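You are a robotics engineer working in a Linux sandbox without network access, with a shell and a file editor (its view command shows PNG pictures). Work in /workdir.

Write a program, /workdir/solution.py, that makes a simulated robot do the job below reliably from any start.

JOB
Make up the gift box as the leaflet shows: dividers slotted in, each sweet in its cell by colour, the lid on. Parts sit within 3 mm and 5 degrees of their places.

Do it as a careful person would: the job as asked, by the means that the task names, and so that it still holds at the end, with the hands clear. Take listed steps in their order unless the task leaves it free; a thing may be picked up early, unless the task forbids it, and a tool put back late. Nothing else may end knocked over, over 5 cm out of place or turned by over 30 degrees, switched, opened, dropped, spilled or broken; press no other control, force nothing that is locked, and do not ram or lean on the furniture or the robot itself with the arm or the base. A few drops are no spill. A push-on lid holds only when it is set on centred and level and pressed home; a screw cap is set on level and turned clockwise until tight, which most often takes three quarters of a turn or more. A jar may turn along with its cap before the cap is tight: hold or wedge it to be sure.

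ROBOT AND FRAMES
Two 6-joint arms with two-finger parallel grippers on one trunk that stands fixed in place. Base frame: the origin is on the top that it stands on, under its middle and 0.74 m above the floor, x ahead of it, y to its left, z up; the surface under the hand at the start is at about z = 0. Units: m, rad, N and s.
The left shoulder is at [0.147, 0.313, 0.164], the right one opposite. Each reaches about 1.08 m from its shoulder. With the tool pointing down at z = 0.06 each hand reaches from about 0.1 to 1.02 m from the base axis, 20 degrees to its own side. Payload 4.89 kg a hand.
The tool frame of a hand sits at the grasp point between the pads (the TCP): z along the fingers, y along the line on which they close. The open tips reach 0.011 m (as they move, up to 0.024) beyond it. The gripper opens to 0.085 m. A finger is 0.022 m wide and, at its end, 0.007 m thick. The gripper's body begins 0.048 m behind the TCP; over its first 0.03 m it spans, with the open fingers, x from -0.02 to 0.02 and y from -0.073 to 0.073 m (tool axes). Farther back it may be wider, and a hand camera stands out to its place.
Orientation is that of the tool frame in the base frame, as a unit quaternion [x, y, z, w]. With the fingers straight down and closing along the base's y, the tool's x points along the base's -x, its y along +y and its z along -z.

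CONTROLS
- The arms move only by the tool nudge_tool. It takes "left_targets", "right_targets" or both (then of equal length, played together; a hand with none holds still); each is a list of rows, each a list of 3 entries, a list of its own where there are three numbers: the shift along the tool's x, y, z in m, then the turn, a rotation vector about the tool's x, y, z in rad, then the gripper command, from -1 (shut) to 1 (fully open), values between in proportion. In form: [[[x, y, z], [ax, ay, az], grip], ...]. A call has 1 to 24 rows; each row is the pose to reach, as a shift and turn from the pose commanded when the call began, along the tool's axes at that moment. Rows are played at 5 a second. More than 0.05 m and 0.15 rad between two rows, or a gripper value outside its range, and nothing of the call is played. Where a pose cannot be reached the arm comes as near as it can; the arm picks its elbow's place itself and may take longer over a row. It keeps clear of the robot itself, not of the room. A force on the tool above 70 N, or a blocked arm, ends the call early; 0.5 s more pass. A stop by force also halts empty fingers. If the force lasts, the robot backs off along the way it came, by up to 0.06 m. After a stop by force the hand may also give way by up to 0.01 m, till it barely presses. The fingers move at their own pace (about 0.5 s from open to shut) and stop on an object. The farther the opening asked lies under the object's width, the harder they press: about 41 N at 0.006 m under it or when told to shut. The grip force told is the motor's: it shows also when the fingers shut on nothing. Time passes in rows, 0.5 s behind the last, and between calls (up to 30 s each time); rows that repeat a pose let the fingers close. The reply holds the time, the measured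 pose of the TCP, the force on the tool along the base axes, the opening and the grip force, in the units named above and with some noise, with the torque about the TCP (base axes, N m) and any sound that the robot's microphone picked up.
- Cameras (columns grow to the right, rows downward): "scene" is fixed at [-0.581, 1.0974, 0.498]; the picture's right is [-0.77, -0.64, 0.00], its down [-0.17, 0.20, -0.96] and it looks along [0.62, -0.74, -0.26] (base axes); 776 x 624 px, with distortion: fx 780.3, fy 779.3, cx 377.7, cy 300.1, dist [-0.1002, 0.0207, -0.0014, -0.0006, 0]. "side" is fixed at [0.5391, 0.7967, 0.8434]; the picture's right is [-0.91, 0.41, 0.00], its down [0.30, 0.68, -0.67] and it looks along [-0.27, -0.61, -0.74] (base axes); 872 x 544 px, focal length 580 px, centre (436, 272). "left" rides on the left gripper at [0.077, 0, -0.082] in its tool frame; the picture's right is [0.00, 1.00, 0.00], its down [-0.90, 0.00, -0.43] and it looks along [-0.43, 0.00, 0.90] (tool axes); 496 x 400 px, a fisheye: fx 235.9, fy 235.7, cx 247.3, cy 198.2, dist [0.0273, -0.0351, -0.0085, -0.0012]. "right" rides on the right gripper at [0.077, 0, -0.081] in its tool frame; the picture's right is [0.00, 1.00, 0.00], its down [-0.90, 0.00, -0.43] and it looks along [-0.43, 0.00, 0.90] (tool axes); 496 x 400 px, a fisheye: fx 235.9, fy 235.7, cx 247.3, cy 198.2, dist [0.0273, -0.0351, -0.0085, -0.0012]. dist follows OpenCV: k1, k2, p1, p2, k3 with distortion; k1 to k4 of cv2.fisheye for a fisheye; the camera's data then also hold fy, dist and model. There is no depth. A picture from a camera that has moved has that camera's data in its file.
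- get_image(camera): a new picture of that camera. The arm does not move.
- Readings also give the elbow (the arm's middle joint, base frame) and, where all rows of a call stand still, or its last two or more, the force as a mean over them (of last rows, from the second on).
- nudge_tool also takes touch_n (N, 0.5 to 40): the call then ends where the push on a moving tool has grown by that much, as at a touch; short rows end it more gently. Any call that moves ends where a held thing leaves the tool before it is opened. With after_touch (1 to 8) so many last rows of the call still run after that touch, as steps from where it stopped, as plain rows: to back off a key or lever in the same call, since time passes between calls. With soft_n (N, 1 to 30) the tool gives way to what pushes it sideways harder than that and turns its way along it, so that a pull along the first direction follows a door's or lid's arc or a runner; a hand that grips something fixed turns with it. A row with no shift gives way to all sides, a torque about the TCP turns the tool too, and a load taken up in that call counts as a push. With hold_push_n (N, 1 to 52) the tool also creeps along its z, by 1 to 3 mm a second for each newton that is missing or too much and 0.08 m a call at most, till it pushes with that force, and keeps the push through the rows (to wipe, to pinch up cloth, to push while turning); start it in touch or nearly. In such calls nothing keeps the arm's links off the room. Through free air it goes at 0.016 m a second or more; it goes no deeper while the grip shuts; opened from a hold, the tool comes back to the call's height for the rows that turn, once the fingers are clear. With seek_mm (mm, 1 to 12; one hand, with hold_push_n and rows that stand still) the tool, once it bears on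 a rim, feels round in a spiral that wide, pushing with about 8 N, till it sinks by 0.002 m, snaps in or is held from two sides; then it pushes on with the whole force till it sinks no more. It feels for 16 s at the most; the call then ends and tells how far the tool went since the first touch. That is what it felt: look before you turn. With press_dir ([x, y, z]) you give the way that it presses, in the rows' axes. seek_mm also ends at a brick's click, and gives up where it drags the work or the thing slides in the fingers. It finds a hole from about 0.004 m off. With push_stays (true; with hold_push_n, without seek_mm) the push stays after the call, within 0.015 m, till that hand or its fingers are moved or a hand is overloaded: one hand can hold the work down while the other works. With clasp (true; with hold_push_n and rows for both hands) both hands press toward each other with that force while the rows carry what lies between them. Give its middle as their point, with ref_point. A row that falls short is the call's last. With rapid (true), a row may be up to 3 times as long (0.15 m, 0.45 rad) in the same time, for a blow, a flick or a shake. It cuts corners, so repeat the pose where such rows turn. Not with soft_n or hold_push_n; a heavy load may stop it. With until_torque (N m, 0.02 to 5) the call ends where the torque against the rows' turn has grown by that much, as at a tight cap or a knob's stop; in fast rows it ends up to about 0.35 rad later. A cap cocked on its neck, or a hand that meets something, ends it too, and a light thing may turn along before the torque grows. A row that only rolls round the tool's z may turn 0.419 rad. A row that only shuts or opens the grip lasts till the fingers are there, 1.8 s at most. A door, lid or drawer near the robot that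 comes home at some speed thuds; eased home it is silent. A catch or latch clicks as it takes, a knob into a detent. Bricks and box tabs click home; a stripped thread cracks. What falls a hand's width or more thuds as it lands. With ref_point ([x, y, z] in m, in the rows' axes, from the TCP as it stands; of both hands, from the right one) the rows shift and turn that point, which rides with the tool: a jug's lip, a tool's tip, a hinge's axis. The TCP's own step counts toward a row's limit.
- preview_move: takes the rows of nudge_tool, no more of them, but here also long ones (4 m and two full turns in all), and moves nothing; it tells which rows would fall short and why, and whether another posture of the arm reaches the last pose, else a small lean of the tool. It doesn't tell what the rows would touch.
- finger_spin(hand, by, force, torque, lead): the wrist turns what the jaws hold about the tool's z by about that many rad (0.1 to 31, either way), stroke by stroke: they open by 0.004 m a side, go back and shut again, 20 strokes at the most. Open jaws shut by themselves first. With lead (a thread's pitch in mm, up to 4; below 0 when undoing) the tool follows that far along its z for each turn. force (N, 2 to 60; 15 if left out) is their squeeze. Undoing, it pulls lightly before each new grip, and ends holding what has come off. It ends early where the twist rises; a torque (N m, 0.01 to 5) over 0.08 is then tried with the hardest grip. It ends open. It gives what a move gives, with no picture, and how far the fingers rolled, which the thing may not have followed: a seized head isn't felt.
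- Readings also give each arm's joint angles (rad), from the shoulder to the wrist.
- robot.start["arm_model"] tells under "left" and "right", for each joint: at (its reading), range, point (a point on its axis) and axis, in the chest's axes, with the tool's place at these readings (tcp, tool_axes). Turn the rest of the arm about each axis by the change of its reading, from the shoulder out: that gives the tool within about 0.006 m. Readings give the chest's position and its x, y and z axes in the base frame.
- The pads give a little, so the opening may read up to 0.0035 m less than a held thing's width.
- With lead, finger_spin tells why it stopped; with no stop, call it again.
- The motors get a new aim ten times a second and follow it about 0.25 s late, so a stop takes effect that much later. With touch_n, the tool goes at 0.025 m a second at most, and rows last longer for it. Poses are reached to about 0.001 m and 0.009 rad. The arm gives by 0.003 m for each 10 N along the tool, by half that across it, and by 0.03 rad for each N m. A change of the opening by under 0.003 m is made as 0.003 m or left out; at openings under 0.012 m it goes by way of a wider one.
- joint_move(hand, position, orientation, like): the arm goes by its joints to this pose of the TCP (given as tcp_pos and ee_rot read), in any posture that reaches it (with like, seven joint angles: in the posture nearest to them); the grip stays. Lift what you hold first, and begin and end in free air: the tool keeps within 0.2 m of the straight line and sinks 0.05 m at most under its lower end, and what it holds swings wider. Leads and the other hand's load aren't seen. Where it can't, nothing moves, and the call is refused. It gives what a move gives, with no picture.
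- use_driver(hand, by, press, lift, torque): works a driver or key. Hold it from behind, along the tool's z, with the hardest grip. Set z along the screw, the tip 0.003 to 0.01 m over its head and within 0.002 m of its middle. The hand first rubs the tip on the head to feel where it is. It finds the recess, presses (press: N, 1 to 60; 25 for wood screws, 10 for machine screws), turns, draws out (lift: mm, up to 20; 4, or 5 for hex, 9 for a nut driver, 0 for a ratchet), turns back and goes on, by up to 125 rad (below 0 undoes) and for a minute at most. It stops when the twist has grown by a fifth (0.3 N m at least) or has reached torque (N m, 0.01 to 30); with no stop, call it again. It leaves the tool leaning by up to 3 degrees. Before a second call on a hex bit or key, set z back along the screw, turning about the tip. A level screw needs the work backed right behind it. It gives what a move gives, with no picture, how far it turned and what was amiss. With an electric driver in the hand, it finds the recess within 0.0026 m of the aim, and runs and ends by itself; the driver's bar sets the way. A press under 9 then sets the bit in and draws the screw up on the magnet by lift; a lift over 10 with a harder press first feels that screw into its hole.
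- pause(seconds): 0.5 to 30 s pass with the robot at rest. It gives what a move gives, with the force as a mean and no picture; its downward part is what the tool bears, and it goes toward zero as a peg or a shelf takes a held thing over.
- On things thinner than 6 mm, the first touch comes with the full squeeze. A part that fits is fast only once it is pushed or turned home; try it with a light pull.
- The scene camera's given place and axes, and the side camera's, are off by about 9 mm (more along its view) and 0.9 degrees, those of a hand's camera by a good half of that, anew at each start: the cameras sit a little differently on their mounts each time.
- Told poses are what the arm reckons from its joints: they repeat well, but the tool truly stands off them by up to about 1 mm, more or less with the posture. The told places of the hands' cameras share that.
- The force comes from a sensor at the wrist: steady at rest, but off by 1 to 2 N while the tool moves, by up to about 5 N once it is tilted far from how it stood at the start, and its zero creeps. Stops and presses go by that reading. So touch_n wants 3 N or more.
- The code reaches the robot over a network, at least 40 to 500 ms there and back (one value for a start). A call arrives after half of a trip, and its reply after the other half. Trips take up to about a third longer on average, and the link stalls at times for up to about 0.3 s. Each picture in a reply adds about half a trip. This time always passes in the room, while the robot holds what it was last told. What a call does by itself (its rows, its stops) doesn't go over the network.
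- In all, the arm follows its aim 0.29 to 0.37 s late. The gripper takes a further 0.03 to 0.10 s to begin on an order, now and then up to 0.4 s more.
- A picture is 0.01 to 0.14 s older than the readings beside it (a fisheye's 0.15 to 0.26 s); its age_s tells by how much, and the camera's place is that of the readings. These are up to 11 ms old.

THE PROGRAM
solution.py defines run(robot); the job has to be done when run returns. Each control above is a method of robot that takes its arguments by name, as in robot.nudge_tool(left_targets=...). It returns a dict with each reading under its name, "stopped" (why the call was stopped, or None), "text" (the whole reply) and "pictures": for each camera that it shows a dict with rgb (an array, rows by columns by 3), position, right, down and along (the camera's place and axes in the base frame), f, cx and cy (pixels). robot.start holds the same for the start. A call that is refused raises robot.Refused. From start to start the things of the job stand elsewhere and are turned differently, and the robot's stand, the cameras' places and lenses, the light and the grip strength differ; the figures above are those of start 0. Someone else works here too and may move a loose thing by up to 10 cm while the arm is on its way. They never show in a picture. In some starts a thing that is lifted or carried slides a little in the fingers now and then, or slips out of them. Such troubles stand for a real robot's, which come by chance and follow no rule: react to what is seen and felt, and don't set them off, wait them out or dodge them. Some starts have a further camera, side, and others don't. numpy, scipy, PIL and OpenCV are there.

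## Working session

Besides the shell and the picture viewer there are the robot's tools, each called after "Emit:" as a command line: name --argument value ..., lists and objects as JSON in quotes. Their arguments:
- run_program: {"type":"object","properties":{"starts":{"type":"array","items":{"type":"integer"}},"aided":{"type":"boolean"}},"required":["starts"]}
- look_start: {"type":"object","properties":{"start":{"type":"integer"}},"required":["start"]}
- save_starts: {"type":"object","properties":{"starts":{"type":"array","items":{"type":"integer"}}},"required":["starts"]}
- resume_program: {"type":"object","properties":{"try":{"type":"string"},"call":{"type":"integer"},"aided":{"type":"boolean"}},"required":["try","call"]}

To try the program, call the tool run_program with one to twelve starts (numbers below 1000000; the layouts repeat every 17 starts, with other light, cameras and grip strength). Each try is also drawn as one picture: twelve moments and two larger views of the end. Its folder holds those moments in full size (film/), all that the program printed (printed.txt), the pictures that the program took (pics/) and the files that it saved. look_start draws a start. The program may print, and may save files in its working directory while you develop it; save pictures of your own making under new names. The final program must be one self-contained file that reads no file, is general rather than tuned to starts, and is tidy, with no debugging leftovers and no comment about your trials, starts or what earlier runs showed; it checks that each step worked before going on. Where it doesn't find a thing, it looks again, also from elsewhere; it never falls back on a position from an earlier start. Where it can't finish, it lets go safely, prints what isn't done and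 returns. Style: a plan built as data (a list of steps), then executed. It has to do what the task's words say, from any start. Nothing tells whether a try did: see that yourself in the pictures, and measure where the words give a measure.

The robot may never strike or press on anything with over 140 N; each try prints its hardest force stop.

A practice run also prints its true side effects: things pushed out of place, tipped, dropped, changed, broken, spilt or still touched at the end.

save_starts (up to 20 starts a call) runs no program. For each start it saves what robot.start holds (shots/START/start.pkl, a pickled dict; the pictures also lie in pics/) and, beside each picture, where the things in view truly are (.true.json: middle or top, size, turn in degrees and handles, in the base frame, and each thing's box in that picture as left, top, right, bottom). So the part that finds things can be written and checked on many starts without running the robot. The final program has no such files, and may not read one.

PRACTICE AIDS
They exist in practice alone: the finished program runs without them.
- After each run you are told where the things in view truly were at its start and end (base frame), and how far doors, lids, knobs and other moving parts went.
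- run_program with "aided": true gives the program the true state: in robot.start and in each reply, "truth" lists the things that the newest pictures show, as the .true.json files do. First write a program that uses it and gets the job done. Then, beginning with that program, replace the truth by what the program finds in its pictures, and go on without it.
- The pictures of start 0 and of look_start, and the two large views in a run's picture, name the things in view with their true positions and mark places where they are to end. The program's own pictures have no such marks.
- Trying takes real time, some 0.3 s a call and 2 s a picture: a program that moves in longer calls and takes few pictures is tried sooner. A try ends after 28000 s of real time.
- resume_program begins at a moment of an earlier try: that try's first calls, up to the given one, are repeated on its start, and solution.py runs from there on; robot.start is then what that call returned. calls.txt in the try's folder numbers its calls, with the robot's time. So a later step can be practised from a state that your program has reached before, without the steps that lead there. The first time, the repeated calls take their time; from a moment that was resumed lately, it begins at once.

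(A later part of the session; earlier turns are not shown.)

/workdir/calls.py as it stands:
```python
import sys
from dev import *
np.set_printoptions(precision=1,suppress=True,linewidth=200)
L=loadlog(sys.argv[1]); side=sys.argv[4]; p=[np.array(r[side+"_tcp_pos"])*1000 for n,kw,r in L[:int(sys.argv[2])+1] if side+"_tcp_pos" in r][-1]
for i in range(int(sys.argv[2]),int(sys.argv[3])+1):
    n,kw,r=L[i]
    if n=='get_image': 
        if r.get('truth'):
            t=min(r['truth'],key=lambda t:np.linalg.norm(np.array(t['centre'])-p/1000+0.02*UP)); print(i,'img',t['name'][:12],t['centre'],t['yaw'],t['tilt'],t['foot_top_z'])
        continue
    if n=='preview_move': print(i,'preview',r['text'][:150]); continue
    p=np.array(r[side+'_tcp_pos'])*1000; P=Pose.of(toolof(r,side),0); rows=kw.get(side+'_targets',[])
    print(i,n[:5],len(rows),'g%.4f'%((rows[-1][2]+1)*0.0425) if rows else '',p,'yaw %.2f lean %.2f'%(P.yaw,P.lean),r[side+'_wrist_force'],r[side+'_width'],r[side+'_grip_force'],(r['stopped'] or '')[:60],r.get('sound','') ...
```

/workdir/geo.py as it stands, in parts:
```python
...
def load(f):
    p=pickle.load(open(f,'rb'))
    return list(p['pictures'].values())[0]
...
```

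Emit:
run_program --starts '[1,2,3,5,6,7,8,9,11,13,14,16]' --aided true

```text
start 1: the program ran to its end; ended at 283 s after 282 calls; force stops 1, the hardest at 70 N; side effects: none; picture: runs/015_start1/film.png
truly, at the start (base frame, m): wooden gift box middle [0.362, 0.014, 0.023], turned -4.0 degrees; long divider middle [0.156, -0.214, 0.02], turned -127.0 degrees; short divider middle [0.21, -0.254, 0.02], turned -127.0 degrees; long divider middle [0.183, -0.234, 0.02], turned -127.0 degrees; short divider middle [0.238, -0.275, 0.02], turned -127.0 degrees; pink mochi sweet middle [0.36, 0.325, 0.02], turned -89.0 degrees; green mochi sweet middle [0.285, 0.398, 0.02], turned -52.0 degrees; purple mochi sweet middle [0.212, 0.25, 0.02], turned -15.0 degrees; white mochi sweet middle [0.286, 0.324, 0.02], turned 22.0 degrees; yellow mochi sweet middle [0.211, 0.398, 0.02], turned 59.0 degrees; white mochi sweet middle [0.36, 0.251, 0.02], turned 96.0 degrees; purple mochi sweet middle [0.286, 0.25, 0.02], turned 133.0 degrees; green mochi sweet middle [0.212, 0.324, 0.02], turned 170.0 degrees; pink mochi sweet middle [0.359, 0.399, 0.02], turned -153.0 degrees; clear lid middle [0.462, -0.342, 0.016], turned 122.0 degrees; red tape gun middle [0.204, 0.904, 0.029], turned 10.0 degrees
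truly, at the end (base frame, m): wooden gift box middle [0.362, 0.014, 0.023], turned -4.0 degrees; long divider middle [0.365, 0.044, 0.018], turned -4.0 degrees; short divider middle [0.338, -0.193, 0.012], turned -119.0 degrees; long divider middle [0.36, -0.017, 0.018], turned -4.0 degrees; short divider middle [0.324, -0.17, 0.022], turned -119.0 degrees; pink mochi sweet middle [0.36, 0.325, 0.02], turned -89.0 degrees; green mochi sweet middle [0.285, 0.398, 0.02], turned -52.0 degrees; purple mochi sweet middle [0.212, 0.25, 0.02], turned -15.0 degrees; white mochi sweet middle [0.286, 0.324, 0.02], turned 22.0 degrees; yellow mochi sweet middle [0.211, 0.398, 0.02], turned 59.0 degrees; white mochi sweet middle [0.361, 0.252, 0.02], turned 97.0 degrees; purple mochi sweet middle [0.286, 0.25, 0.02], turned 133.0 degrees; green mochi sweet middle [0.212, 0.324, 0.02], turned 170.0 degrees; pink mochi sweet middle [0.359, 0.399, 0.02], turned -153.0 degrees; clear lid middle [0.462, -0.342, 0.016], turned 122.0 degrees; sweets tray middle [0.286, 0.324, 0.006], turned -89.0 degrees

start 2: the program ran to its end; ended at 250 s after 153 calls; force stops 0; side effects: gb sweet5 is still touched; picture: runs/015_start2/film.png
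truly, at the start (base frame, m): wooden gift box middle [0.325, 0.047, 0.023], turned -84.0 degrees; long divider middle [0.062, -0.184, 0.02], turned -77.0 degrees; short divider middle [0.128, -0.169, 0.02], turned -77.0 degrees; long divider middle [0.095, -0.177, 0.02], turned -77.0 degrees; short divider middle [0.161, -0.162, 0.02], turned -77.0 degrees; pink mochi sweet middle [0.392, 0.344, 0.02], turned -90.0 degrees; green mochi sweet middle [0.319, 0.418, 0.02], turned -53.0 degrees; purple mochi sweet middle [0.244, 0.271, 0.02], turned -16.0 degrees; white mochi sweet middle [0.318, 0.344, 0.02], turned 21.0 degrees; yellow mochi sweet middle [0.245, 0.419, 0.02], turned 58.0 degrees; white mochi sweet middle [0.392, 0.27, 0.02], turned 95.0 degrees; purple mochi sweet middle [0.318, 0.27, 0.02], turned 132.0 degrees; green mochi sweet middle [0.244, 0.345, 0.02], turned 169.0 degrees; pink mochi sweet middle [0.393, 0.418, 0.02], turned -154.0 degrees; clear lid middle [0.429, -0.294, 0.016], turned 115.0 degrees; red tape gun middle [0.154, 0.954, 0.029], turned 10.0 degrees
truly, at the end (base frame, m): wooden gift box middle [0.325, 0.048, 0.023], turned -84.0 degrees; long divider middle [0.215, -0.178, 0.002], turned -81.0 degrees; short divider middle [0.25, -0.171, 0.012], turned -76.0 degrees; long divider middle [0.356, 0.051, 0.018], turned -84.0 degrees; short divider middle [0.312, -0.12, 0.03], turned -107.0 degrees; pink mochi sweet middle [0.392, 0.344, 0.02], turned -90.0 degrees; green mochi sweet middle [0.319, 0.418, 0.02], turned -53.0 degrees; purple mochi sweet middle [0.244, 0.271, 0.02], turned -16.0 degrees; white mochi sweet middle [0.318, 0.344, 0.02], turned 21.0 degrees; yellow mochi sweet middle [0.245, 0.419, 0.02], turned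 58.0 degrees; white mochi sweet middle [0.392, 0.27, 0.02], turned 95.0 degrees; purple mochi sweet middle [0.318, 0.27, 0.02], turned 132.0 degrees; green mochi sweet middle [0.244, 0.345, 0.02], turned 169.0 degrees; pink mochi sweet middle [0.393, 0.418, 0.02], turned -154.0 degrees; clear lid middle [0.429, -0.294, 0.016], turned 115.0 degrees; sweets tray middle [0.318, 0.344, 0.006], turned -90.0 degrees

start 3: the program ran to its end; ended at 223 s after 269 calls; force stops 0; side effects: none; picture: runs/015_start3/film.png
truly, at the start (base frame, m): wooden gift box middle [0.332, -0.114, 0.023], turned -83.0 degrees; long divider middle [0.218, -0.401, 0.02], turned -94.0 degrees; short divider middle [0.286, -0.406, 0.02], turned -94.0 degrees; long divider middle [0.252, -0.403, 0.02], turned -94.0 degrees; short divider middle [0.32, -0.408, 0.02], turned -94.0 degrees; pink mochi sweet middle [0.325, 0.18, 0.02], turned -111.0 degrees; green mochi sweet middle [0.281, 0.276, 0.02], turned -74.0 degrees; purple mochi sweet middle [0.16, 0.163, 0.02], turned -37.0 degrees; white mochi sweet middle [0.255, 0.206, 0.02], turned 0.0 degrees; yellow mochi sweet middle [0.212, 0.302, 0.02], turned 37.0 degrees; white mochi sweet middle [0.299, 0.111, 0.02], turned 74.0 degrees; purple mochi sweet middle [0.229, 0.137, 0.02], turned 111.0 degrees; green mochi sweet middle [0.186, 0.233, 0.02], turned 148.0 degrees; pink mochi sweet middle [0.351, 0.25, 0.02], turned -175.0 degrees; clear lid middle [0.491, -0.45, 0.016], turned 89.0 degrees; gift box leaflet middle [0.592, -0.059, 0.133], turned -85.0 degrees
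truly, at the end (base frame, m): wooden gift box middle [0.332, -0.114, 0.023], turned -83.0 degrees; long divider middle [0.268, -0.357, 0.018], turned -96.0 degrees; short divider middle [0.339, -0.182, 0.033], turned -26.0 degrees; long divider middle [0.301, -0.296, 0.033], turned -77.0 degrees; short divider middle [0.345, -0.158, 0.028], turned -27.0 degrees; pink mochi sweet middle [0.325, 0.18, 0.02], turned -111.0 degrees; green mochi sweet middle [0.281, 0.276, 0.02], turned -74.0 degrees; purple mochi sweet middle [0.16, 0.163, 0.02], turned -37.0 degrees; white mochi sweet middle [0.255, 0.206, 0.02], turned 0.0 degrees; yellow mochi sweet middle [0.212, 0.302, 0.02], turned 37.0 degrees; white mochi sweet middle [0.299, 0.111, 0.02], turned 73.0 degrees; purple mochi sweet middle [0.229, 0.137, 0.02], turned 111.0 degrees; green mochi sweet middle [0.186, 0.233, 0.02], turned 148.0 degrees; pink mochi sweet middle [0.351, 0.25, 0.02], turned -175.0 degrees; clear lid middle [0.491, -0.45, 0.016], turned 89.0 degrees; sweets tray middle [0.255, 0.206, 0.006], turned -111.0 degrees

start 5: the program ran to its end; ended at 241 s after 119 calls; force stops 2, the hardest at 70 N; side effects: gb sweet5 is still touched; picture: runs/015_start5/film.png
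truly, at the start (base frame, m): wooden gift box middle [0.36, 0.01, 0.023], turned -90.0 degrees; long divider middle [0.206, -0.213, 0.02], turned -110.0 degrees; short divider middle [0.27, -0.236, 0.02], turned -110.0 degrees; long divider middle [0.238, -0.224, 0.02], turned -110.0 degrees; short divider middle [0.302, -0.247, 0.02], turned -110.0 degrees; pink mochi sweet middle [0.403, 0.281, 0.02], turned -112.0 degrees; green mochi sweet middle [0.362, 0.377, 0.02], turned -75.0 degrees; purple mochi sweet middle [0.238, 0.266, 0.02], turned -38.0 degrees; white mochi sweet middle [0.334, 0.308, 0.02], turned -1.0 degrees; yellow mochi sweet middle [0.293, 0.404, 0.02], turned 36.0 degrees; white mochi sweet middle [0.376, 0.212, 0.02], turned 73.0 degrees; purple mochi sweet middle [0.307, 0.239, 0.02], turned 110.0 degrees; green mochi sweet middle [0.266, 0.335, 0.02], turned 147.0 degrees; pink mochi sweet middle [0.43, 0.35, 0.02], turned -176.0 degrees; clear lid middle [0.499, -0.303, 0.016], turned -110.0 degrees; gift box leaflet middle [0.611, 0.079, 0.133], turned -88.0 degrees
truly, at the end (base frame, m): wooden gift box middle [0.36, 0.01, 0.023], turned -90.0 degrees; long divider middle [0.343, -0.201, 0.025], turned -104.0 degrees; short divider middle [0.338, -0.245, 0.021], turned -97.0 degrees; long divider middle [0.369, 0.003, 0.03], turned -87.0 degrees; short divider middle [0.338, -0.117, 0.045], turned -165.0 degrees; pink mochi sweet middle [0.403, 0.281, 0.02], turned -112.0 degrees; green mochi sweet middle [0.362, 0.377, 0.02], turned -75.0 degrees; purple mochi sweet middle [0.238, 0.266, 0.02], turned -38.0 degrees; white mochi sweet middle [0.334, 0.308, 0.02], turned -1.0 degrees; yellow mochi sweet middle [0.293, 0.404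, 0.02], turned 36.0 degrees; white mochi sweet middle [0.376, 0.211, 0.02], turned 73.0 degrees; purple mochi sweet middle [0.307, 0.239, 0.02], turned 110.0 degrees; green mochi sweet middle [0.266, 0.335, 0.02], turned 147.0 degrees; pink mochi sweet middle [0.43, 0.35, 0.02], turned -176.0 degrees; clear lid middle [0.499, -0.303, 0.016], turned -110.0 degrees; sweets tray middle [0.334, 0.308, 0.006], turned -112.0 degrees

start 6: the program ran to its end; ended at 242 s after 237 calls; force stops 0; side effects: none; picture: runs/015_start6/film.png
truly, at the start (base frame, m): wooden gift box middle [0.293, 0.046, 0.023], turned 90.0 degrees; long divider middle [0.169, -0.218, 0.02], turned -126.0 degrees; short divider middle [0.224, -0.258, 0.02], turned -126.0 degrees; long divider middle [0.197, -0.238, 0.02], turned -126.0 degrees; short divider middle [0.251, -0.279, 0.02], turned -126.0 degrees; pink mochi sweet middle [0.396, 0.32, 0.02], turned -90.0 degrees; green mochi sweet middle [0.322, 0.394, 0.02], turned -53.0 degrees; purple mochi sweet middle [0.249, 0.245, 0.02], turned -16.0 degrees; white mochi sweet middle [0.322, 0.32, 0.02], turned 21.0 degrees; yellow mochi sweet middle [0.248, 0.393, 0.02], turned 58.0 degrees; white mochi sweet middle [0.397, 0.246, 0.02], turned 95.0 degrees; purple mochi sweet middle [0.323, 0.246, 0.02], turned 132.0 degrees; green mochi sweet middle [0.248, 0.319, 0.02], turned 169.0 degrees; pink mochi sweet middle [0.396, 0.394, 0.02], turned -154.0 degrees; clear lid middle [0.479, -0.328, 0.016], turned 67.0 degrees; gift box leaflet middle [0.569, 0.105, 0.133], turned -88.0 degrees
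truly, at the end (base frame, m): wooden gift box middle [0.292, 0.046, 0.023], turned 90.0 degrees; long divider middle [0.304, -0.003, 0.034], turned -104.0 degrees; short divider middle [0.335, -0.212, 0.002], turned -107.0 degrees; long divider middle [0.261, 0.046, 0.018], turned -89.0 degrees; short divider middle [0.325, -0.165, 0.005], turned -78.0 degrees; pink mochi sweet middle [0.396, 0.32, 0.02], turned -90.0 degrees; green mochi sweet middle [0.322, 0.394, 0.02], turned -53.0 degrees; purple mochi sweet middle [0.249, 0.245, 0.02], turned -16.0 degrees; white mochi sweet middle [0.322, 0.32, 0.02], turned 21.0 degrees; yellow mochi sweet middle [0.248, 0.393, 0.02], turned 58.0 degrees; white mochi sweet middle [0.397, 0.246, 0.02], turned 97.0 degrees; purple mochi sweet middle [0.323, 0.246, 0.02], turned 132.0 degrees; green mochi sweet middle [0.248, 0.319, 0.02], turned 169.0 degrees; pink mochi sweet middle [0.396, 0.394, 0.02], turned -154.0 degrees; clear lid middle [0.479, -0.328, 0.016], turned 67.0 degrees; sweets tray middle [0.322, 0.32, 0.006], turned -90.0 degrees

start 7: the program ran to its end; ended at 185 s after 234 calls; force stops 0; side effects: gb sweet5 is still touched; picture: runs/015_start7/film.png
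truly, at the start (base frame, m): wooden gift box middle [0.294, 0.021, 0.023], turned 33.0 degrees; long divider middle [0.181, -0.329, 0.02], turned -61.0 degrees; short divider middle [0.241, -0.296, 0.02], turned -61.0 degrees; long divider middle [0.211, -0.312, 0.02], turned -61.0 degrees; short divider middle [0.27, -0.279, 0.02], turned -61.0 degrees; pink mochi sweet middle [0.371, 0.313, 0.02], turned -87.0 degrees; green mochi sweet middle [0.293, 0.384, 0.02], turned -50.0 degrees; purple mochi sweet middle [0.226, 0.233, 0.02], turned -13.0 degrees; white mochi sweet middle [0.297, 0.31, 0.02], turned 24.0 degrees; yellow mochi sweet middle [0.219, 0.38, 0.02], turned 61.0 degrees; white mochi sweet middle [0.374, 0.239, 0.02], turned 98.0 degrees; purple mochi sweet middle [0.3, 0.236, 0.02], turned 135.0 degrees; green mochi sweet middle [0.223, 0.307, 0.02], turned 172.0 degrees; pink mochi sweet middle [0.367, 0.387, 0.02], turned -151.0 degrees; clear lid middle [0.501, -0.306, 0.016], turned -96.0 degrees; gift box leaflet middle [0.595, 0.12, 0.133], turned -88.0 degrees
truly, at the end (base frame, m): wooden gift box middle [0.294, 0.021, 0.023], turned 33.0 degrees; long divider middle [0.181, -0.329, 0.02], turned -61.0 degrees; short divider middle [0.241, -0.296, 0.02], turned -61.0 degrees; long divider middle [0.259, -0.301, 0.029], turned -61.0 degrees; short divider middle [0.27, -0.279, 0.02], turned -61.0 degrees; pink mochi sweet middle [0.371, 0.313, 0.02], turned -87.0 degrees; green mochi sweet middle [0.293, 0.384, 0.02], turned -50.0 degrees; purple mochi sweet middle [0.226, 0.233, 0.02], turned -13.0 degrees; white mochi sweet middle [0.297, 0.31, 0.02], turned 24.0 degrees; yellow mochi sweet middle [0.219, 0.38, 0.02], turned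 61.0 degrees; white mochi sweet middle [0.374, 0.239, 0.02], turned 97.0 degrees; purple mochi sweet middle [0.3, 0.236, 0.02], turned 135.0 degrees; green mochi sweet middle [0.223, 0.307, 0.02], turned 172.0 degrees; pink mochi sweet middle [0.367, 0.387, 0.02], turned -151.0 degrees; clear lid middle [0.501, -0.306, 0.016], turned -96.0 degrees; sweets tray middle [0.297, 0.31, 0.006], turned -87.0 degrees

start 8: the program ran to its end; ended at 253 s after 159 calls; force stops 0; side effects: none; picture: runs/015_start8/film.png
truly, at the start (base frame, m): wooden gift box middle [0.357, -0.065, 0.023], turned -88.0 degrees; long divider middle [0.268, -0.312, 0.02], turned -86.0 degrees; short divider middle [0.336, -0.308, 0.02], turned -86.0 degrees; long divider middle [0.302, -0.31, 0.02], turned -86.0 degrees; short divider middle [0.37, -0.305, 0.02], turned -86.0 degrees; pink mochi sweet middle [0.331, 0.215, 0.02], turned -89.0 degrees; green mochi sweet middle [0.256, 0.287, 0.02], turned -52.0 degrees; purple mochi sweet middle [0.185, 0.138, 0.02], turned -15.0 degrees; white mochi sweet middle [0.257, 0.213, 0.02], turned 22.0 degrees; yellow mochi sweet middle [0.182, 0.286, 0.02], turned 59.0 degrees; white mochi sweet middle [0.333, 0.141, 0.02], turned 96.0 degrees; purple mochi sweet middle [0.259, 0.139, 0.02], turned 133.0 degrees; green mochi sweet middle [0.183, 0.212, 0.02], turned 170.0 degrees; pink mochi sweet middle [0.33, 0.289, 0.02], turned -153.0 degrees; clear lid middle [0.598, -0.417, 0.016], turned 0.0 degrees; gift box leaflet middle [0.622, -0.069, 0.133], turned -88.0 degrees
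truly, at the end (base frame, m): wooden gift box middle [0.357, -0.065, 0.023], turned -88.0 degrees; long divider middle [0.31, -0.221, 0.036], turned -114.0 degrees; short divider middle [0.361, -0.079, 0.032], turned -64.0 degrees; long divider middle [0.388, -0.065, 0.018], turned 92.0 degrees; short divider middle [0.369, -0.085, 0.03], turned -6.0 degrees; pink mochi sweet middle [0.331, 0.215, 0.02], turned -89.0 degrees; green mochi sweet middle [0.256, 0.287, 0.02], turned -52.0 degrees; purple mochi sweet middle [0.185, 0.138, 0.02], turned -15.0 degrees; white mochi sweet middle [0.257, 0.213, 0.02], turned 22.0 degrees; yellow mochi sweet middle [0.182, 0.286, 0.02], turned 59.0 degrees; white mochi sweet middle [0.333, 0.141, 0.02], turned 96.0 degrees; purple mochi sweet middle [0.259, 0.139, 0.02], turned 133.0 degrees; green mochi sweet middle [0.183, 0.212, 0.02], turned 170.0 degrees; pink mochi sweet middle [0.33, 0.289, 0.02], turned -153.0 degrees; clear lid middle [0.598, -0.417, 0.016], turned 0.0 degrees; sweets tray middle [0.257, 0.213, 0.006], turned -89.0 degrees

start 9: the program ran to its end; ended at 241 s after 260 calls; force stops 0; side effects: none; picture: runs/015_start9/film.png
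truly, at the start (base frame, m): wooden gift box middle [0.352, -0.095, 0.023], turned 91.0 degrees; long divider middle [0.211, -0.371, 0.02], turned -57.0 degrees; short divider middle [0.268, -0.334, 0.02], turned -57.0 degrees; long divider middle [0.239, -0.353, 0.02], turned -57.0 degrees; short divider middle [0.297, -0.316, 0.02], turned -57.0 degrees; pink mochi sweet middle [0.331, 0.216, 0.02], turned -90.0 degrees; green mochi sweet middle [0.257, 0.291, 0.02], turned -53.0 degrees; purple mochi sweet middle [0.182, 0.143, 0.02], turned -16.0 degrees; white mochi sweet middle [0.257, 0.217, 0.02], turned 21.0 degrees; yellow mochi sweet middle [0.183, 0.291, 0.02], turned 58.0 degrees; white mochi sweet middle [0.33, 0.142, 0.02], turned 95.0 degrees; purple mochi sweet middle [0.256, 0.143, 0.02], turned 132.0 degrees; green mochi sweet middle [0.183, 0.217, 0.02], turned 169.0 degrees; pink mochi sweet middle [0.331, 0.29, 0.02], turned -154.0 degrees; clear lid middle [0.52, -0.396, 0.016], turned -43.0 degrees; gift box leaflet middle [0.611, -0.011, 0.133], turned -89.0 degrees
truly, at the end (base frame, m): wooden gift box middle [0.352, -0.095, 0.023], turned 91.0 degrees; long divider middle [0.211, -0.371, 0.02], turned -57.0 degrees; short divider middle [0.352, -0.151, 0.031], turned 39.0 degrees; long divider middle [0.272, -0.238, 0.012], turned -28.0 degrees; short divider middle [0.344, -0.145, 0.034], turned -63.0 degrees; pink mochi sweet middle [0.331, 0.216, 0.02], turned -90.0 degrees; green mochi sweet middle [0.257, 0.291, 0.02], turned -53.0 degrees; purple mochi sweet middle [0.182, 0.143, 0.02], turned -16.0 degrees; white mochi sweet middle [0.257, 0.217, 0.02], turned 21.0 degrees; yellow mochi sweet middle [0.183, 0.291, 0.02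], turned 58.0 degrees; white mochi sweet middle [0.33, 0.142, 0.02], turned 95.0 degrees; purple mochi sweet middle [0.256, 0.143, 0.02], turned 132.0 degrees; green mochi sweet middle [0.183, 0.217, 0.02], turned 169.0 degrees; pink mochi sweet middle [0.331, 0.29, 0.02], turned -154.0 degrees; clear lid middle [0.52, -0.396, 0.016], turned -43.0 degrees; sweets tray middle [0.257, 0.217, 0.006], turned -90.0 degrees

start 11: the program ran to its end; ended at 207 s after 162 calls; force stops 0; side effects: gb sweet7 is still touched; picture: runs/015_start11/film.png
truly, at the start (base frame, m): wooden gift box middle [0.276, -0.052, 0.023], turned -167.0 degrees; long divider middle [0.243, -0.316, 0.02], turned -76.0 degrees; short divider middle [0.309, -0.3, 0.02], turned -76.0 degrees; long divider middle [0.276, -0.308, 0.02], turned -76.0 degrees; short divider middle [0.342, -0.292, 0.02], turned -76.0 degrees; pink mochi sweet middle [0.352, 0.248, 0.02], turned -78.0 degrees; green mochi sweet middle [0.264, 0.304, 0.02], turned -41.0 degrees; purple mochi sweet middle [0.223, 0.144, 0.02], turned -4.0 degrees; white mochi sweet middle [0.279, 0.232, 0.02], turned 33.0 degrees; yellow mochi sweet middle [0.191, 0.289, 0.02], turned 70.0 degrees; white mochi sweet middle [0.368, 0.175, 0.02], turned 107.0 degrees; purple mochi sweet middle [0.295, 0.16, 0.02], turned 144.0 degrees; green mochi sweet middle [0.207, 0.216, 0.02], turned -179.0 degrees; pink mochi sweet middle [0.336, 0.32, 0.02], turned -142.0 degrees; clear lid middle [0.569, -0.293, 0.016], turned 9.0 degrees; gift box leaflet middle [0.584, 0.081, 0.133], turned -85.0 degrees
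truly, at the end (base frame, m): wooden gift box middle [0.276, -0.052, 0.023], turned -167.0 degrees; long divider middle [0.28, -0.065, 0.008], turned -9.0 degrees; short divider middle [0.3, -0.194, 0.002], turned 4.0 degrees; long divider middle [0.293, -0.082, 0.029], turned -154.0 degrees; short divider middle [0.255, -0.054, 0.016], turned 53.0 degrees; pink mochi sweet middle [0.352, 0.248, 0.02], turned -78.0 degrees; green mochi sweet middle [0.264, 0.304, 0.02], turned -41.0 degrees; purple mochi sweet middle [0.223, 0.144, 0.02], turned -4.0 degrees; white mochi sweet middle [0.279, 0.232, 0.02], turned 33.0 degrees; yellow mochi sweet middle [0.191, 0.289, 0.02], turned 70.0 degrees; white mochi sweet middle [0.368, 0.175, 0.02], turned 107.0 degrees; purple mochi sweet middle [0.295, 0.16, 0.02], turned 144.0 degrees; green mochi sweet middle [0.207, 0.216, 0.02], turned -179.0 degrees; pink mochi sweet middle [0.336, 0.32, 0.02], turned -142.0 degrees; clear lid middle [0.569, -0.293, 0.016], turned 9.0 degrees; sweets tray middle [0.279, 0.232, 0.006], turned -78.0 degrees

start 13: the program ran to its end; ended at 276 s after 200 calls; force stops 1, the hardest at 70 N; side effects: gb sweet5 is still touched; picture: runs/015_start13/film.png
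truly, at the start (base frame, m): wooden gift box middle [0.363, 0.009, 0.023], turned -91.0 degrees; long divider middle [0.153, -0.254, 0.02], turned -82.0 degrees; short divider middle [0.221, -0.245, 0.02], turned -82.0 degrees; long divider middle [0.187, -0.25, 0.02], turned -82.0 degrees; short divider middle [0.254, -0.24, 0.02], turned -82.0 degrees; pink mochi sweet middle [0.371, 0.257, 0.02], turned -90.0 degrees; green mochi sweet middle [0.298, 0.331, 0.02], turned -53.0 degrees; purple mochi sweet middle [0.223, 0.184, 0.02], turned -16.0 degrees; white mochi sweet middle [0.297, 0.257, 0.02], turned 21.0 degrees; yellow mochi sweet middle [0.224, 0.332, 0.02], turned 58.0 degrees; white mochi sweet middle [0.371, 0.183, 0.02], turned 95.0 degrees; purple mochi sweet middle [0.297, 0.183, 0.02], turned 132.0 degrees; green mochi sweet middle [0.223, 0.258, 0.02], turned 169.0 degrees; pink mochi sweet middle [0.372, 0.331, 0.02], turned -154.0 degrees; clear lid middle [0.45, -0.365, 0.016], turned -47.0 degrees; gift box leaflet middle [0.599, 0.082, 0.133], turned -89.0 degrees
truly, at the end (base frame, m): wooden gift box middle [0.363, 0.009, 0.023], turned -91.0 degrees; long divider middle [0.341, -0.025, 0.032], turned -70.0 degrees; short divider middle [0.226, -0.245, 0.029], turned -83.0 degrees; long divider middle [0.348, -0.144, 0.034], turned -74.0 degrees; short divider middle [0.337, -0.133, 0.043], turned -125.0 degrees; pink mochi sweet middle [0.371, 0.257, 0.02], turned -90.0 degrees; green mochi sweet middle [0.298, 0.331, 0.02], turned -53.0 degrees; purple mochi sweet middle [0.223, 0.184, 0.02], turned -16.0 degrees; white mochi sweet middle [0.297, 0.257, 0.02], turned 21.0 degrees; yellow mochi sweet middle [0.224, 0.332,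 0.02], turned 58.0 degrees; white mochi sweet middle [0.371, 0.184, 0.02], turned 95.0 degrees; purple mochi sweet middle [0.297, 0.183, 0.02], turned 132.0 degrees; green mochi sweet middle [0.223, 0.258, 0.02], turned 169.0 degrees; pink mochi sweet middle [0.372, 0.331, 0.02], turned -154.0 degrees; clear lid middle [0.45, -0.365, 0.016], turned -47.0 degrees; sweets tray middle [0.297, 0.257, 0.006], turned -90.0 degrees

start 14: the program ran to its end; ended at 231 s after 229 calls; force stops 0; side effects: gb sweet5 is still touched; picture: runs/015_start14/film.png
truly, at the start (base frame, m): wooden gift box middle [0.318, -0.104, 0.023], turned -67.0 degrees; long divider middle [0.243, -0.397, 0.02], turned -68.0 degrees; short divider middle [0.306, -0.372, 0.02], turned -68.0 degrees; long divider middle [0.274, -0.384, 0.02], turned -68.0 degrees; short divider middle [0.338, -0.359, 0.02], turned -68.0 degrees; pink mochi sweet middle [0.361, 0.238, 0.02], turned -72.0 degrees; green mochi sweet middle [0.268, 0.286, 0.02], turned -35.0 degrees; purple mochi sweet middle [0.243, 0.122, 0.02], turned 2.0 degrees; white mochi sweet middle [0.291, 0.215, 0.02], turned 39.0 degrees; yellow mochi sweet middle [0.198, 0.263, 0.02], turned 76.0 degrees; white mochi sweet middle [0.384, 0.167, 0.02], turned 113.0 degrees; purple mochi sweet middle [0.313, 0.145, 0.02], turned 150.0 degrees; green mochi sweet middle [0.22, 0.193, 0.02], turned -173.0 degrees; pink mochi sweet middle [0.339, 0.308, 0.02], turned -136.0 degrees; clear lid middle [0.55, -0.432, 0.016], turned -135.0 degrees; gift box leaflet middle [0.607, -0.02, 0.133], turned -88.0 degrees
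truly, at the end (base frame, m): wooden gift box middle [0.318, -0.103, 0.023], turned -67.0 degrees; long divider middle [0.346, -0.091, 0.018], turned -67.0 degrees; short divider middle [0.335, -0.146, 0.039], turned -8.0 degrees; long divider middle [0.291, -0.143, 0.041], turned 69.0 degrees; short divider middle [0.326, -0.202, 0.05], turned -46.0 degrees; pink mochi sweet middle [0.361, 0.238, 0.02], turned -72.0 degrees; green mochi sweet middle [0.268, 0.286, 0.02], turned -35.0 degrees; purple mochi sweet middle [0.243, 0.122, 0.02], turned 2.0 degrees; white mochi sweet middle [0.291, 0.215, 0.02], turned 39.0 degrees; yellow mochi sweet middle [0.198, 0.263, 0.02], turned 76.0 degrees; white mochi sweet middle [0.384, 0.167, 0.02], turned 113.0 degrees; purple mochi sweet middle [0.313, 0.145, 0.02], turned 150.0 degrees; green mochi sweet middle [0.22, 0.193, 0.02], turned -173.0 degrees; pink mochi sweet middle [0.339, 0.308, 0.02], turned -136.0 degrees; clear lid middle [0.55, -0.432, 0.016], turned -135.0 degrees; sweets tray middle [0.291, 0.215, 0.006], turned -72.0 degrees

start 16: the program ran to its end; ended at 252 s after 199 calls; force stops 0; side effects: none; picture: runs/015_start16/film.png
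truly, at the start (base frame, m): wooden gift box middle [0.289, -0.004, 0.023], turned -169.0 degrees; long divider middle [0.193, -0.279, 0.02], turned -73.0 degrees; short divider middle [0.258, -0.26, 0.02], turned -73.0 degrees; long divider middle [0.225, -0.269, 0.02], turned -73.0 degrees; short divider middle [0.291, -0.25, 0.02], turned -73.0 degrees; pink mochi sweet middle [0.416, 0.32, 0.02], turned -97.0 degrees; green mochi sweet middle [0.351, 0.402, 0.02], turned -60.0 degrees; purple mochi sweet middle [0.26, 0.263, 0.02], turned -23.0 degrees; white mochi sweet middle [0.342, 0.328, 0.02], turned 14.0 degrees; yellow mochi sweet middle [0.277, 0.41, 0.02], turned 51.0 degrees; white mochi sweet middle [0.407, 0.246, 0.02], turned 88.0 degrees; purple mochi sweet middle [0.334, 0.255, 0.02], turned 125.0 degrees; green mochi sweet middle [0.269, 0.337, 0.02], turned 162.0 degrees; pink mochi sweet middle [0.424, 0.393, 0.02], turned -161.0 degrees; clear lid middle [0.539, -0.372, 0.016], turned 109.0 degrees; gift box leaflet middle [0.614, 0.092, 0.133], turned -91.0 degrees
truly, at the end (base frame, m): wooden gift box middle [0.289, -0.004, 0.023], turned -169.0 degrees; long divider middle [0.299, -0.166, 0.027], turned -25.0 degrees; short divider middle [0.357, -0.187, 0.017], turned -57.0 degrees; long divider middle [0.312, -0.186, 0.026], turned -42.0 degrees; short divider middle [0.317, -0.176, 0.031], turned 5.0 degrees; pink mochi sweet middle [0.416, 0.32, 0.02], turned -97.0 degrees; green mochi sweet middle [0.351, 0.402, 0.02], turned -60.0 degrees; purple mochi sweet middle [0.26, 0.263, 0.02], turned -23.0 degrees; white mochi sweet middle [0.342, 0.328, 0.02], turned 14.0 degrees; yellow mochi sweet middle [0.277, 0.41, 0.02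], turned 51.0 degrees; white mochi sweet middle [0.407, 0.247, 0.02], turned 89.0 degrees; purple mochi sweet middle [0.334, 0.255, 0.02], turned 125.0 degrees; green mochi sweet middle [0.269, 0.337, 0.02], turned 162.0 degrees; pink mochi sweet middle [0.424, 0.393, 0.02], turned -161.0 degrees; clear lid middle [0.539, -0.372, 0.016], turned 109.0 degrees; sweets tray middle [0.342, 0.328, 0.006], turned -97.0 degrees
```

```bash
cd /workdir; for s in 1 2 3 5 6 7 8 9 11 13 14 16; do echo == $s; grep -E ' (reach|T|SQUEEZE) ' runs/015_start$s/notes.txt | cut -c1-125 | sed 's/the right hand was stopped: //; s/the left hand was stopped://; s/ divider//'; done
```

```text
== 1
34 reach long [0.156,-0.214,0.008] 0.227 0.930 [0, 0, 0, 0]
54 reach long [0.156,-0.214,0.008] 0.227 -2.220 [None, None, None, None]
58 reach short [0.21,-0.254,0.008] 0.224 0.930 [0, 0, 0, 0]
78 reach short [0.21,-0.254,0.008] 0.224 -2.220 [None, None, None, None]
82 reach long [0.183,-0.234,0.008] 0.223 0.930 [0, 0, 0, 0]
102 reach long [0.183,-0.234,0.008] 0.223 -2.220 [None, None, None, None]
106 reach short [0.238,-0.275,0.008] 0.230 0.930 [0, 0, 0, 0]
126 reach short [0.238,-0.275,0.008] 0.230 -2.220 [None, None, None, None]
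130 reach holder [0.197,-0.244,0.008] 0.223 0.930 [0, 0, 0, 0]
150 reach holder [0.197,-0.244,0.008] 0.223 -2.220 [None, None, None, None]
220 T stopped in row 7 (right hand): the force on the tool passed its limit at 70 N (the readings
239 T stopped in row 7 (right hand): the arm was blocked (hand on something outside); the command
279 SQUEEZE white 0.036 0.039 6.300
== 2
121 T stopped in row 7 (right hand): the arm was blocked (hand on something outside); the command
140 T stopped in row 7 (right hand): the arm was blocked (hand on something outside); the command
153 T  stopped in row 3 (left hand): the held thing left the tool; the commanded pose is now the me
== 3
51 reach long [0.218,-0.401,0.008] 0.159 -1.640 [None, None, None, None]
63 reach long [0.218,-0.401,0.008] 0.159 1.500 [None, 0.05, 0.03, 0.03]
80 reach short [0.286,-0.406,0.008] 0.226 -1.640 [0.03, None, None, None]
85 reach short [0.286,-0.406,0.008] 0.226 1.500 [0.03, 0, 0, 0]
105 reach long [0.252,-0.403,0.008] 0.193 -1.640 [None, None, None, None]
114 reach long [0.252,-0.403,0.008] 0.193 1.500 [0.07, 0.03, 0.03, 0]
134 reach holder [0.269,-0.405,0.008] 0.210 -1.640 [None, None, None, None]
141 reach holder [0.269,-0.405,0.008] 0.210 1.500 [0.05, 0.03, 0, 0]
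171 T stopped in row 10 (right hand): the held thing left the tool; the commanded pose is now the
224 T stopped in row 7 (right hand): the arm was blocked (hand on something outside); the command
266 SQUEEZE white 0.033 0.038 19.400
== 5
72 T stopped in row 6 (right hand): the force on the tool passed its limit at 70 N (the readings 
89 T stopped in row 7 (right hand): the arm was blocked; the commanded pose is now the measured o
106 T stopped in row 7 (right hand): the force on the tool passed its limit at 70 N (the readings
119 T  stopped in row 3 (left hand): the held thing left the tool; the commanded pose is now the me
== 6
35 reach long [0.169,-0.218,0.008] 0.230 0.940 [0, 0, 0, 0]
55 reach long [0.169,-0.218,0.008] 0.230 -2.200 [None, None, None, None]
59 reach long [0.197,-0.238,0.008] 0.228 0.940 [0, 0, 0, 0]
79 reach long [0.197,-0.238,0.008] 0.228 -2.200 [None, None, None, None]
83 reach holder [0.21,-0.248,0.008] 0.228 0.940 [0, 0, 0, 0]
103 reach holder [0.21,-0.248,0.008] 0.228 -2.200 [None, None, None, None]
234 SQUEEZE white 0.033 0.039 23.200
== 7
50 reach long [0.181,-0.329,0.008] 0.151 -1.060 [None, None, None, None]
65 reach long [0.181,-0.329,0.008] 0.151 2.080 [None, 0.07, 0.05, 0.05]
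76 reach short [0.241,-0.296,0.008] 0.219 -1.060 [0.03, 0.05, 0.05, 0.05]
83 reach short [0.241,-0.296,0.008] 0.219 2.080 [0.05, 0.03, 0, 0]
103 reach long [0.211,-0.312,0.008] 0.186 -1.060 [None, None, None, 0.09]
115 reach long [0.211,-0.312,0.008] 0.186 2.080 [0.09, 0.05, 0.03, 0.03]
133 reach holder [0.226,-0.304,0.008] 0.203 -1.060 [None, 0.09, 0.07, 0.07]
142 reach holder [0.226,-0.304,0.008] 0.203 2.080 [0.07, 0.03, 0.03, 0]
166 T the long is out of reach
214 T the short is out of reach
221 T stopped in row 5 (right hand): the force on the tool changed by as much as was asked; the c
234 T the fingers missed the white sweet
== 8
119 T stopped in row 7 (right hand): the arm was blocked (hand on something outside); the command
137 T stopped in row 7 (right hand): the arm was blocked (hand on something outside); the command
156 SQUEEZE white 0.037 0.040 7.400
== 9
48 reach long [0.211,-0.371,0.008] 0.159 -0.990 [None, 0.09, 0.07, 0.05]
68 reach long [0.211,-0.371,0.008] 0.159 2.150 [None, None, None, None]
72 reach short [0.268,-0.334,0.008] 0.225 -0.990 [0, 0, 0, 0]
88 reach short [0.268,-0.334,0.008] 0.225 2.150 [None, 0.07, 0.07, 0.05]
99 reach long [0.239,-0.353,0.008] 0.191 -0.990 [0.07, 0.05, 0.03, 0.03]
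118 reach long [0.239,-0.353,0.008] 0.191 2.150 [None, None, 0.09, 0.07]
125 reach holder [0.254,-0.344,0.008] 0.208 -0.990 [0.05, 0.03, 0, 0]
143 reach holder [0.254,-0.344,0.008] 0.208 2.150 [None, 0.09, 0.07, 0.07]
167 T the long is out of reach
221 T stopped in row 7 (right hand): the arm was blocked (hand on something outside); the command
238 T stopped in row 7 (right hand): the arm was blocked (hand on something outside); the command
257 SQUEEZE white 0.035 0.040 10.900
== 11
51 reach long [0.243,-0.316,0.008] 0.210 -1.330 [None, None, None, 0.09]
56 reach long [0.243,-0.316,0.008] 0.210 1.820 [0.03, 0, 0, 0]
162 T  stopped in row 3 (left hand): the held thing left the tool; the commanded pose is now the me
== 13
34 reach long [0.153,-0.254,0.008] 0.190 1.710 [0, 0, 0, 0]
54 reach long [0.153,-0.254,0.008] 0.190 -1.430 [None, None, None, None]
58 reach long [0.187,-0.25,0.008] 0.212 1.710 [0, 0, 0, 0]
78 reach long [0.187,-0.25,0.008] 0.212 -1.430 [None, None, None, None]
82 reach holder [0.204,-0.247,0.008] 0.225 1.710 [0, 0, 0, 0]
102 reach holder [0.204,-0.247,0.008] 0.225 -1.430 [None, None, None, None]
127 T stopped in row 7 (right hand): the arm was blocked (hand on something outside); the command
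147 T stopped in row 7 (right hand): the arm was blocked (hand on something outside); the command
187 T stopped in row 7 (right hand): the force on the tool passed its limit at 70 N (the readings
200 T  stopped in row 3 (left hand): the held thing left the tool; the commanded pose is now the me
== 14
45 reach long [0.243,-0.397,0.008] 0.184 -1.190 [0.09, 0.07, 0.05, 0.03]
65 reach long [0.243,-0.397,0.008] 0.184 1.950 [None, None, None, 0.09]
70 reach long [0.274,-0.384,0.008] 0.217 -1.190 [0.03, 0, 0, 0]
88 reach long [0.274,-0.384,0.008] 0.217 1.950 [None, 0.09, 0.07, 0.07]
196 T stopped in row 7 (right hand): the arm was blocked (hand on something outside); the command
229 T the fingers missed the white sweet
== 16
50 reach long [0.193,-0.279,0.008] 0.194 -1.270 [None, None, None, None]
55 reach long [0.193,-0.279,0.008] 0.194 1.870 [0.03, 0, 0, 0]
75 reach long [0.225,-0.269,0.008] 0.224 -1.270 [None, None, None, None]
79 reach long [0.225,-0.269,0.008] 0.224 1.870 [0, 0, 0, 0]
196 SQUEEZE white 0.036 0.040 15.100
```

```bash
cd /workdir; python3 calls.py runs/015_start1 215 221 right | cut -c1-170; python3 calls.py runs/015_start5 68 72 right| cut -c1-170; python3 calls.py runs/015_start7 217 222 right| cut -c1-170; python3 calls.py runs/015_start3 168 172 right| cut -c1-170;  python3 calls.py runs/015_start14 224 228 left| cut -c1-170; python3 - <<'E'
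import pickle
L=pickle.load(open('runs/015_start1/log.pkl','rb'))
for n,kw,r in L[25:32]:
    for t in r.get('truth') or []:
        if 'holder' in t['name']: print(t); raise SystemExit
E
```

```text
215 preview every row is in reach
216 nudge 22 g0.0850 [420.9 -85.2 157.5] yaw 0.74 lean -0.29 [-2.0, 0.1, 0.7] 0.0853 0.1   []
217 nudge 8 g0.0850 [ 440.2 -107.1  170.3] yaw -0.00 lean -0.30 [-1.3, 0.6, -0.5] 0.0853 0.1   []
218 img long divider [0.36, -0.017, 0.018] -4.0 0 [0.006, 0.03]
219 preview every row is in reach
220 nudge 7 g0.0850 [547.8 -28.8 156.6] yaw 0.00 lean -0.65 [-3.6, 0.6, 1.5] 0.0853 0.2 stopped in row 7 (right hand): the force on the tool passed   []
221 nudge 3 g0.0160 [547.7 -28.5 156.7] yaw -0.00 lean -0.65 [-2.6, 0.1, 0.8] 0.0161 0.0   []
68 preview every row is in reach
69 nudge 18 g0.0850 [473.1 -80.2 170.3] yaw 0.01 lean -0.30 [-0.2, -1.0, -0.4] 0.0852 0.1   []
70 img long divider [0.37, 0.002, 0.03] -86.0 83 [0.006, 0.055]
71 preview every row is in reach
72 nudge 7 g0.0850 [561.4 -17.4 159.9] yaw 0.00 lean -0.58 [-0.1, -1.0, -1.0] 0.0852 0.0 stopped in row 6 (right hand): the force on the tool passed   []
217 preview every row is in reach
218 nudge 17 g0.0240 [ 269.9 -279.2   89.6] yaw -1.06 lean -0.00 [-0.2, 0.4, -0.7] 0.024 0.1   []
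219 img long divider [0.259, -0.301, 0.029] -61.0 0 [0.017, 0.041]
220 nudge 3 g0.0240 [ 270.3 -279.2   70.6] yaw -1.07 lean 0.01 [-0.3, 0.5, 0.0] 0.024 0.0   []
221 nudge 8 g0.0240 [ 270.3 -278.7   59.3] yaw -1.06 lean -0.00 [-0.2, -0.4, 1.2] 0.024 0.1 stopped in row 5 (right hand): the force on the tool changed  []
222 nudge 3 g0.0160 [ 270.2 -278.7   59.5] yaw -1.06 lean -0.00 [-0.8, 0.1, 0.3] 0.0159 0.0   []
168 nudge 8 g0.0240 [ 220.3 -364.5   36.7] yaw 1.51 lean -0.65 [-0.5, 0.1, 1.8] 0.0244 0.0   []
169 nudge 3 g0.0000 [ 220.2 -364.8   37.5] yaw 1.50 lean -0.65 [-0.4, 0.4, 1.5] 0.0039 37.7   []
170 nudge 3 g0.0000 [ 220.4 -364.8   52.8] yaw 1.51 lean -0.65 [-0.2, 0.0, 0.6] 0.0039 37.0   []
171 nudge 17 g0.0120 [ 312.2 -260.3   87.7] yaw 1.51 lean -0.65 [0.0, -0.3, 1.1] 0.0 30.1 stopped in row 10 (right hand): the held thing left the tool  []
172 nudge 3 g0.0160 [ 312.4 -260.1   87.6] yaw 1.51 lean -0.65 [-0.1, -0.5, 1.4] 0.0161 0.1   []
224 nudge 9 g0.0530 [386.2 167.3  88.1] yaw -0.33 lean -0.00 [-0.7, 0.8, 0.3] 0.0533 0.1   []
225 img white mochi  [0.384, 0.167, 0.02] 113.0 0 [0.004, 0.035]
226 nudge 4 g0.0530 [384.2 167.5  63.9] yaw -0.33 lean -0.00 [-0.6, 0.5, 0.1] 0.0533 0.0   []
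227 img white mochi  [0.384, 0.167, 0.02] 113.0 0 [0.004, 0.035]
228 nudge 9 g0.0530 [384.6 167.3  33.6] yaw -0.33 lean 0.01 [-0.4, 0.6, 0.6] 0.0533 0.0   []
{'name': 'divider holder', 'centre': [0.197, -0.244, 0.009], 'size': [0.16, 0.136, 0.017], 'yaw': -127.0, 'tilt': 0, 'foot_top_z': [0.0, 0.017]}
```

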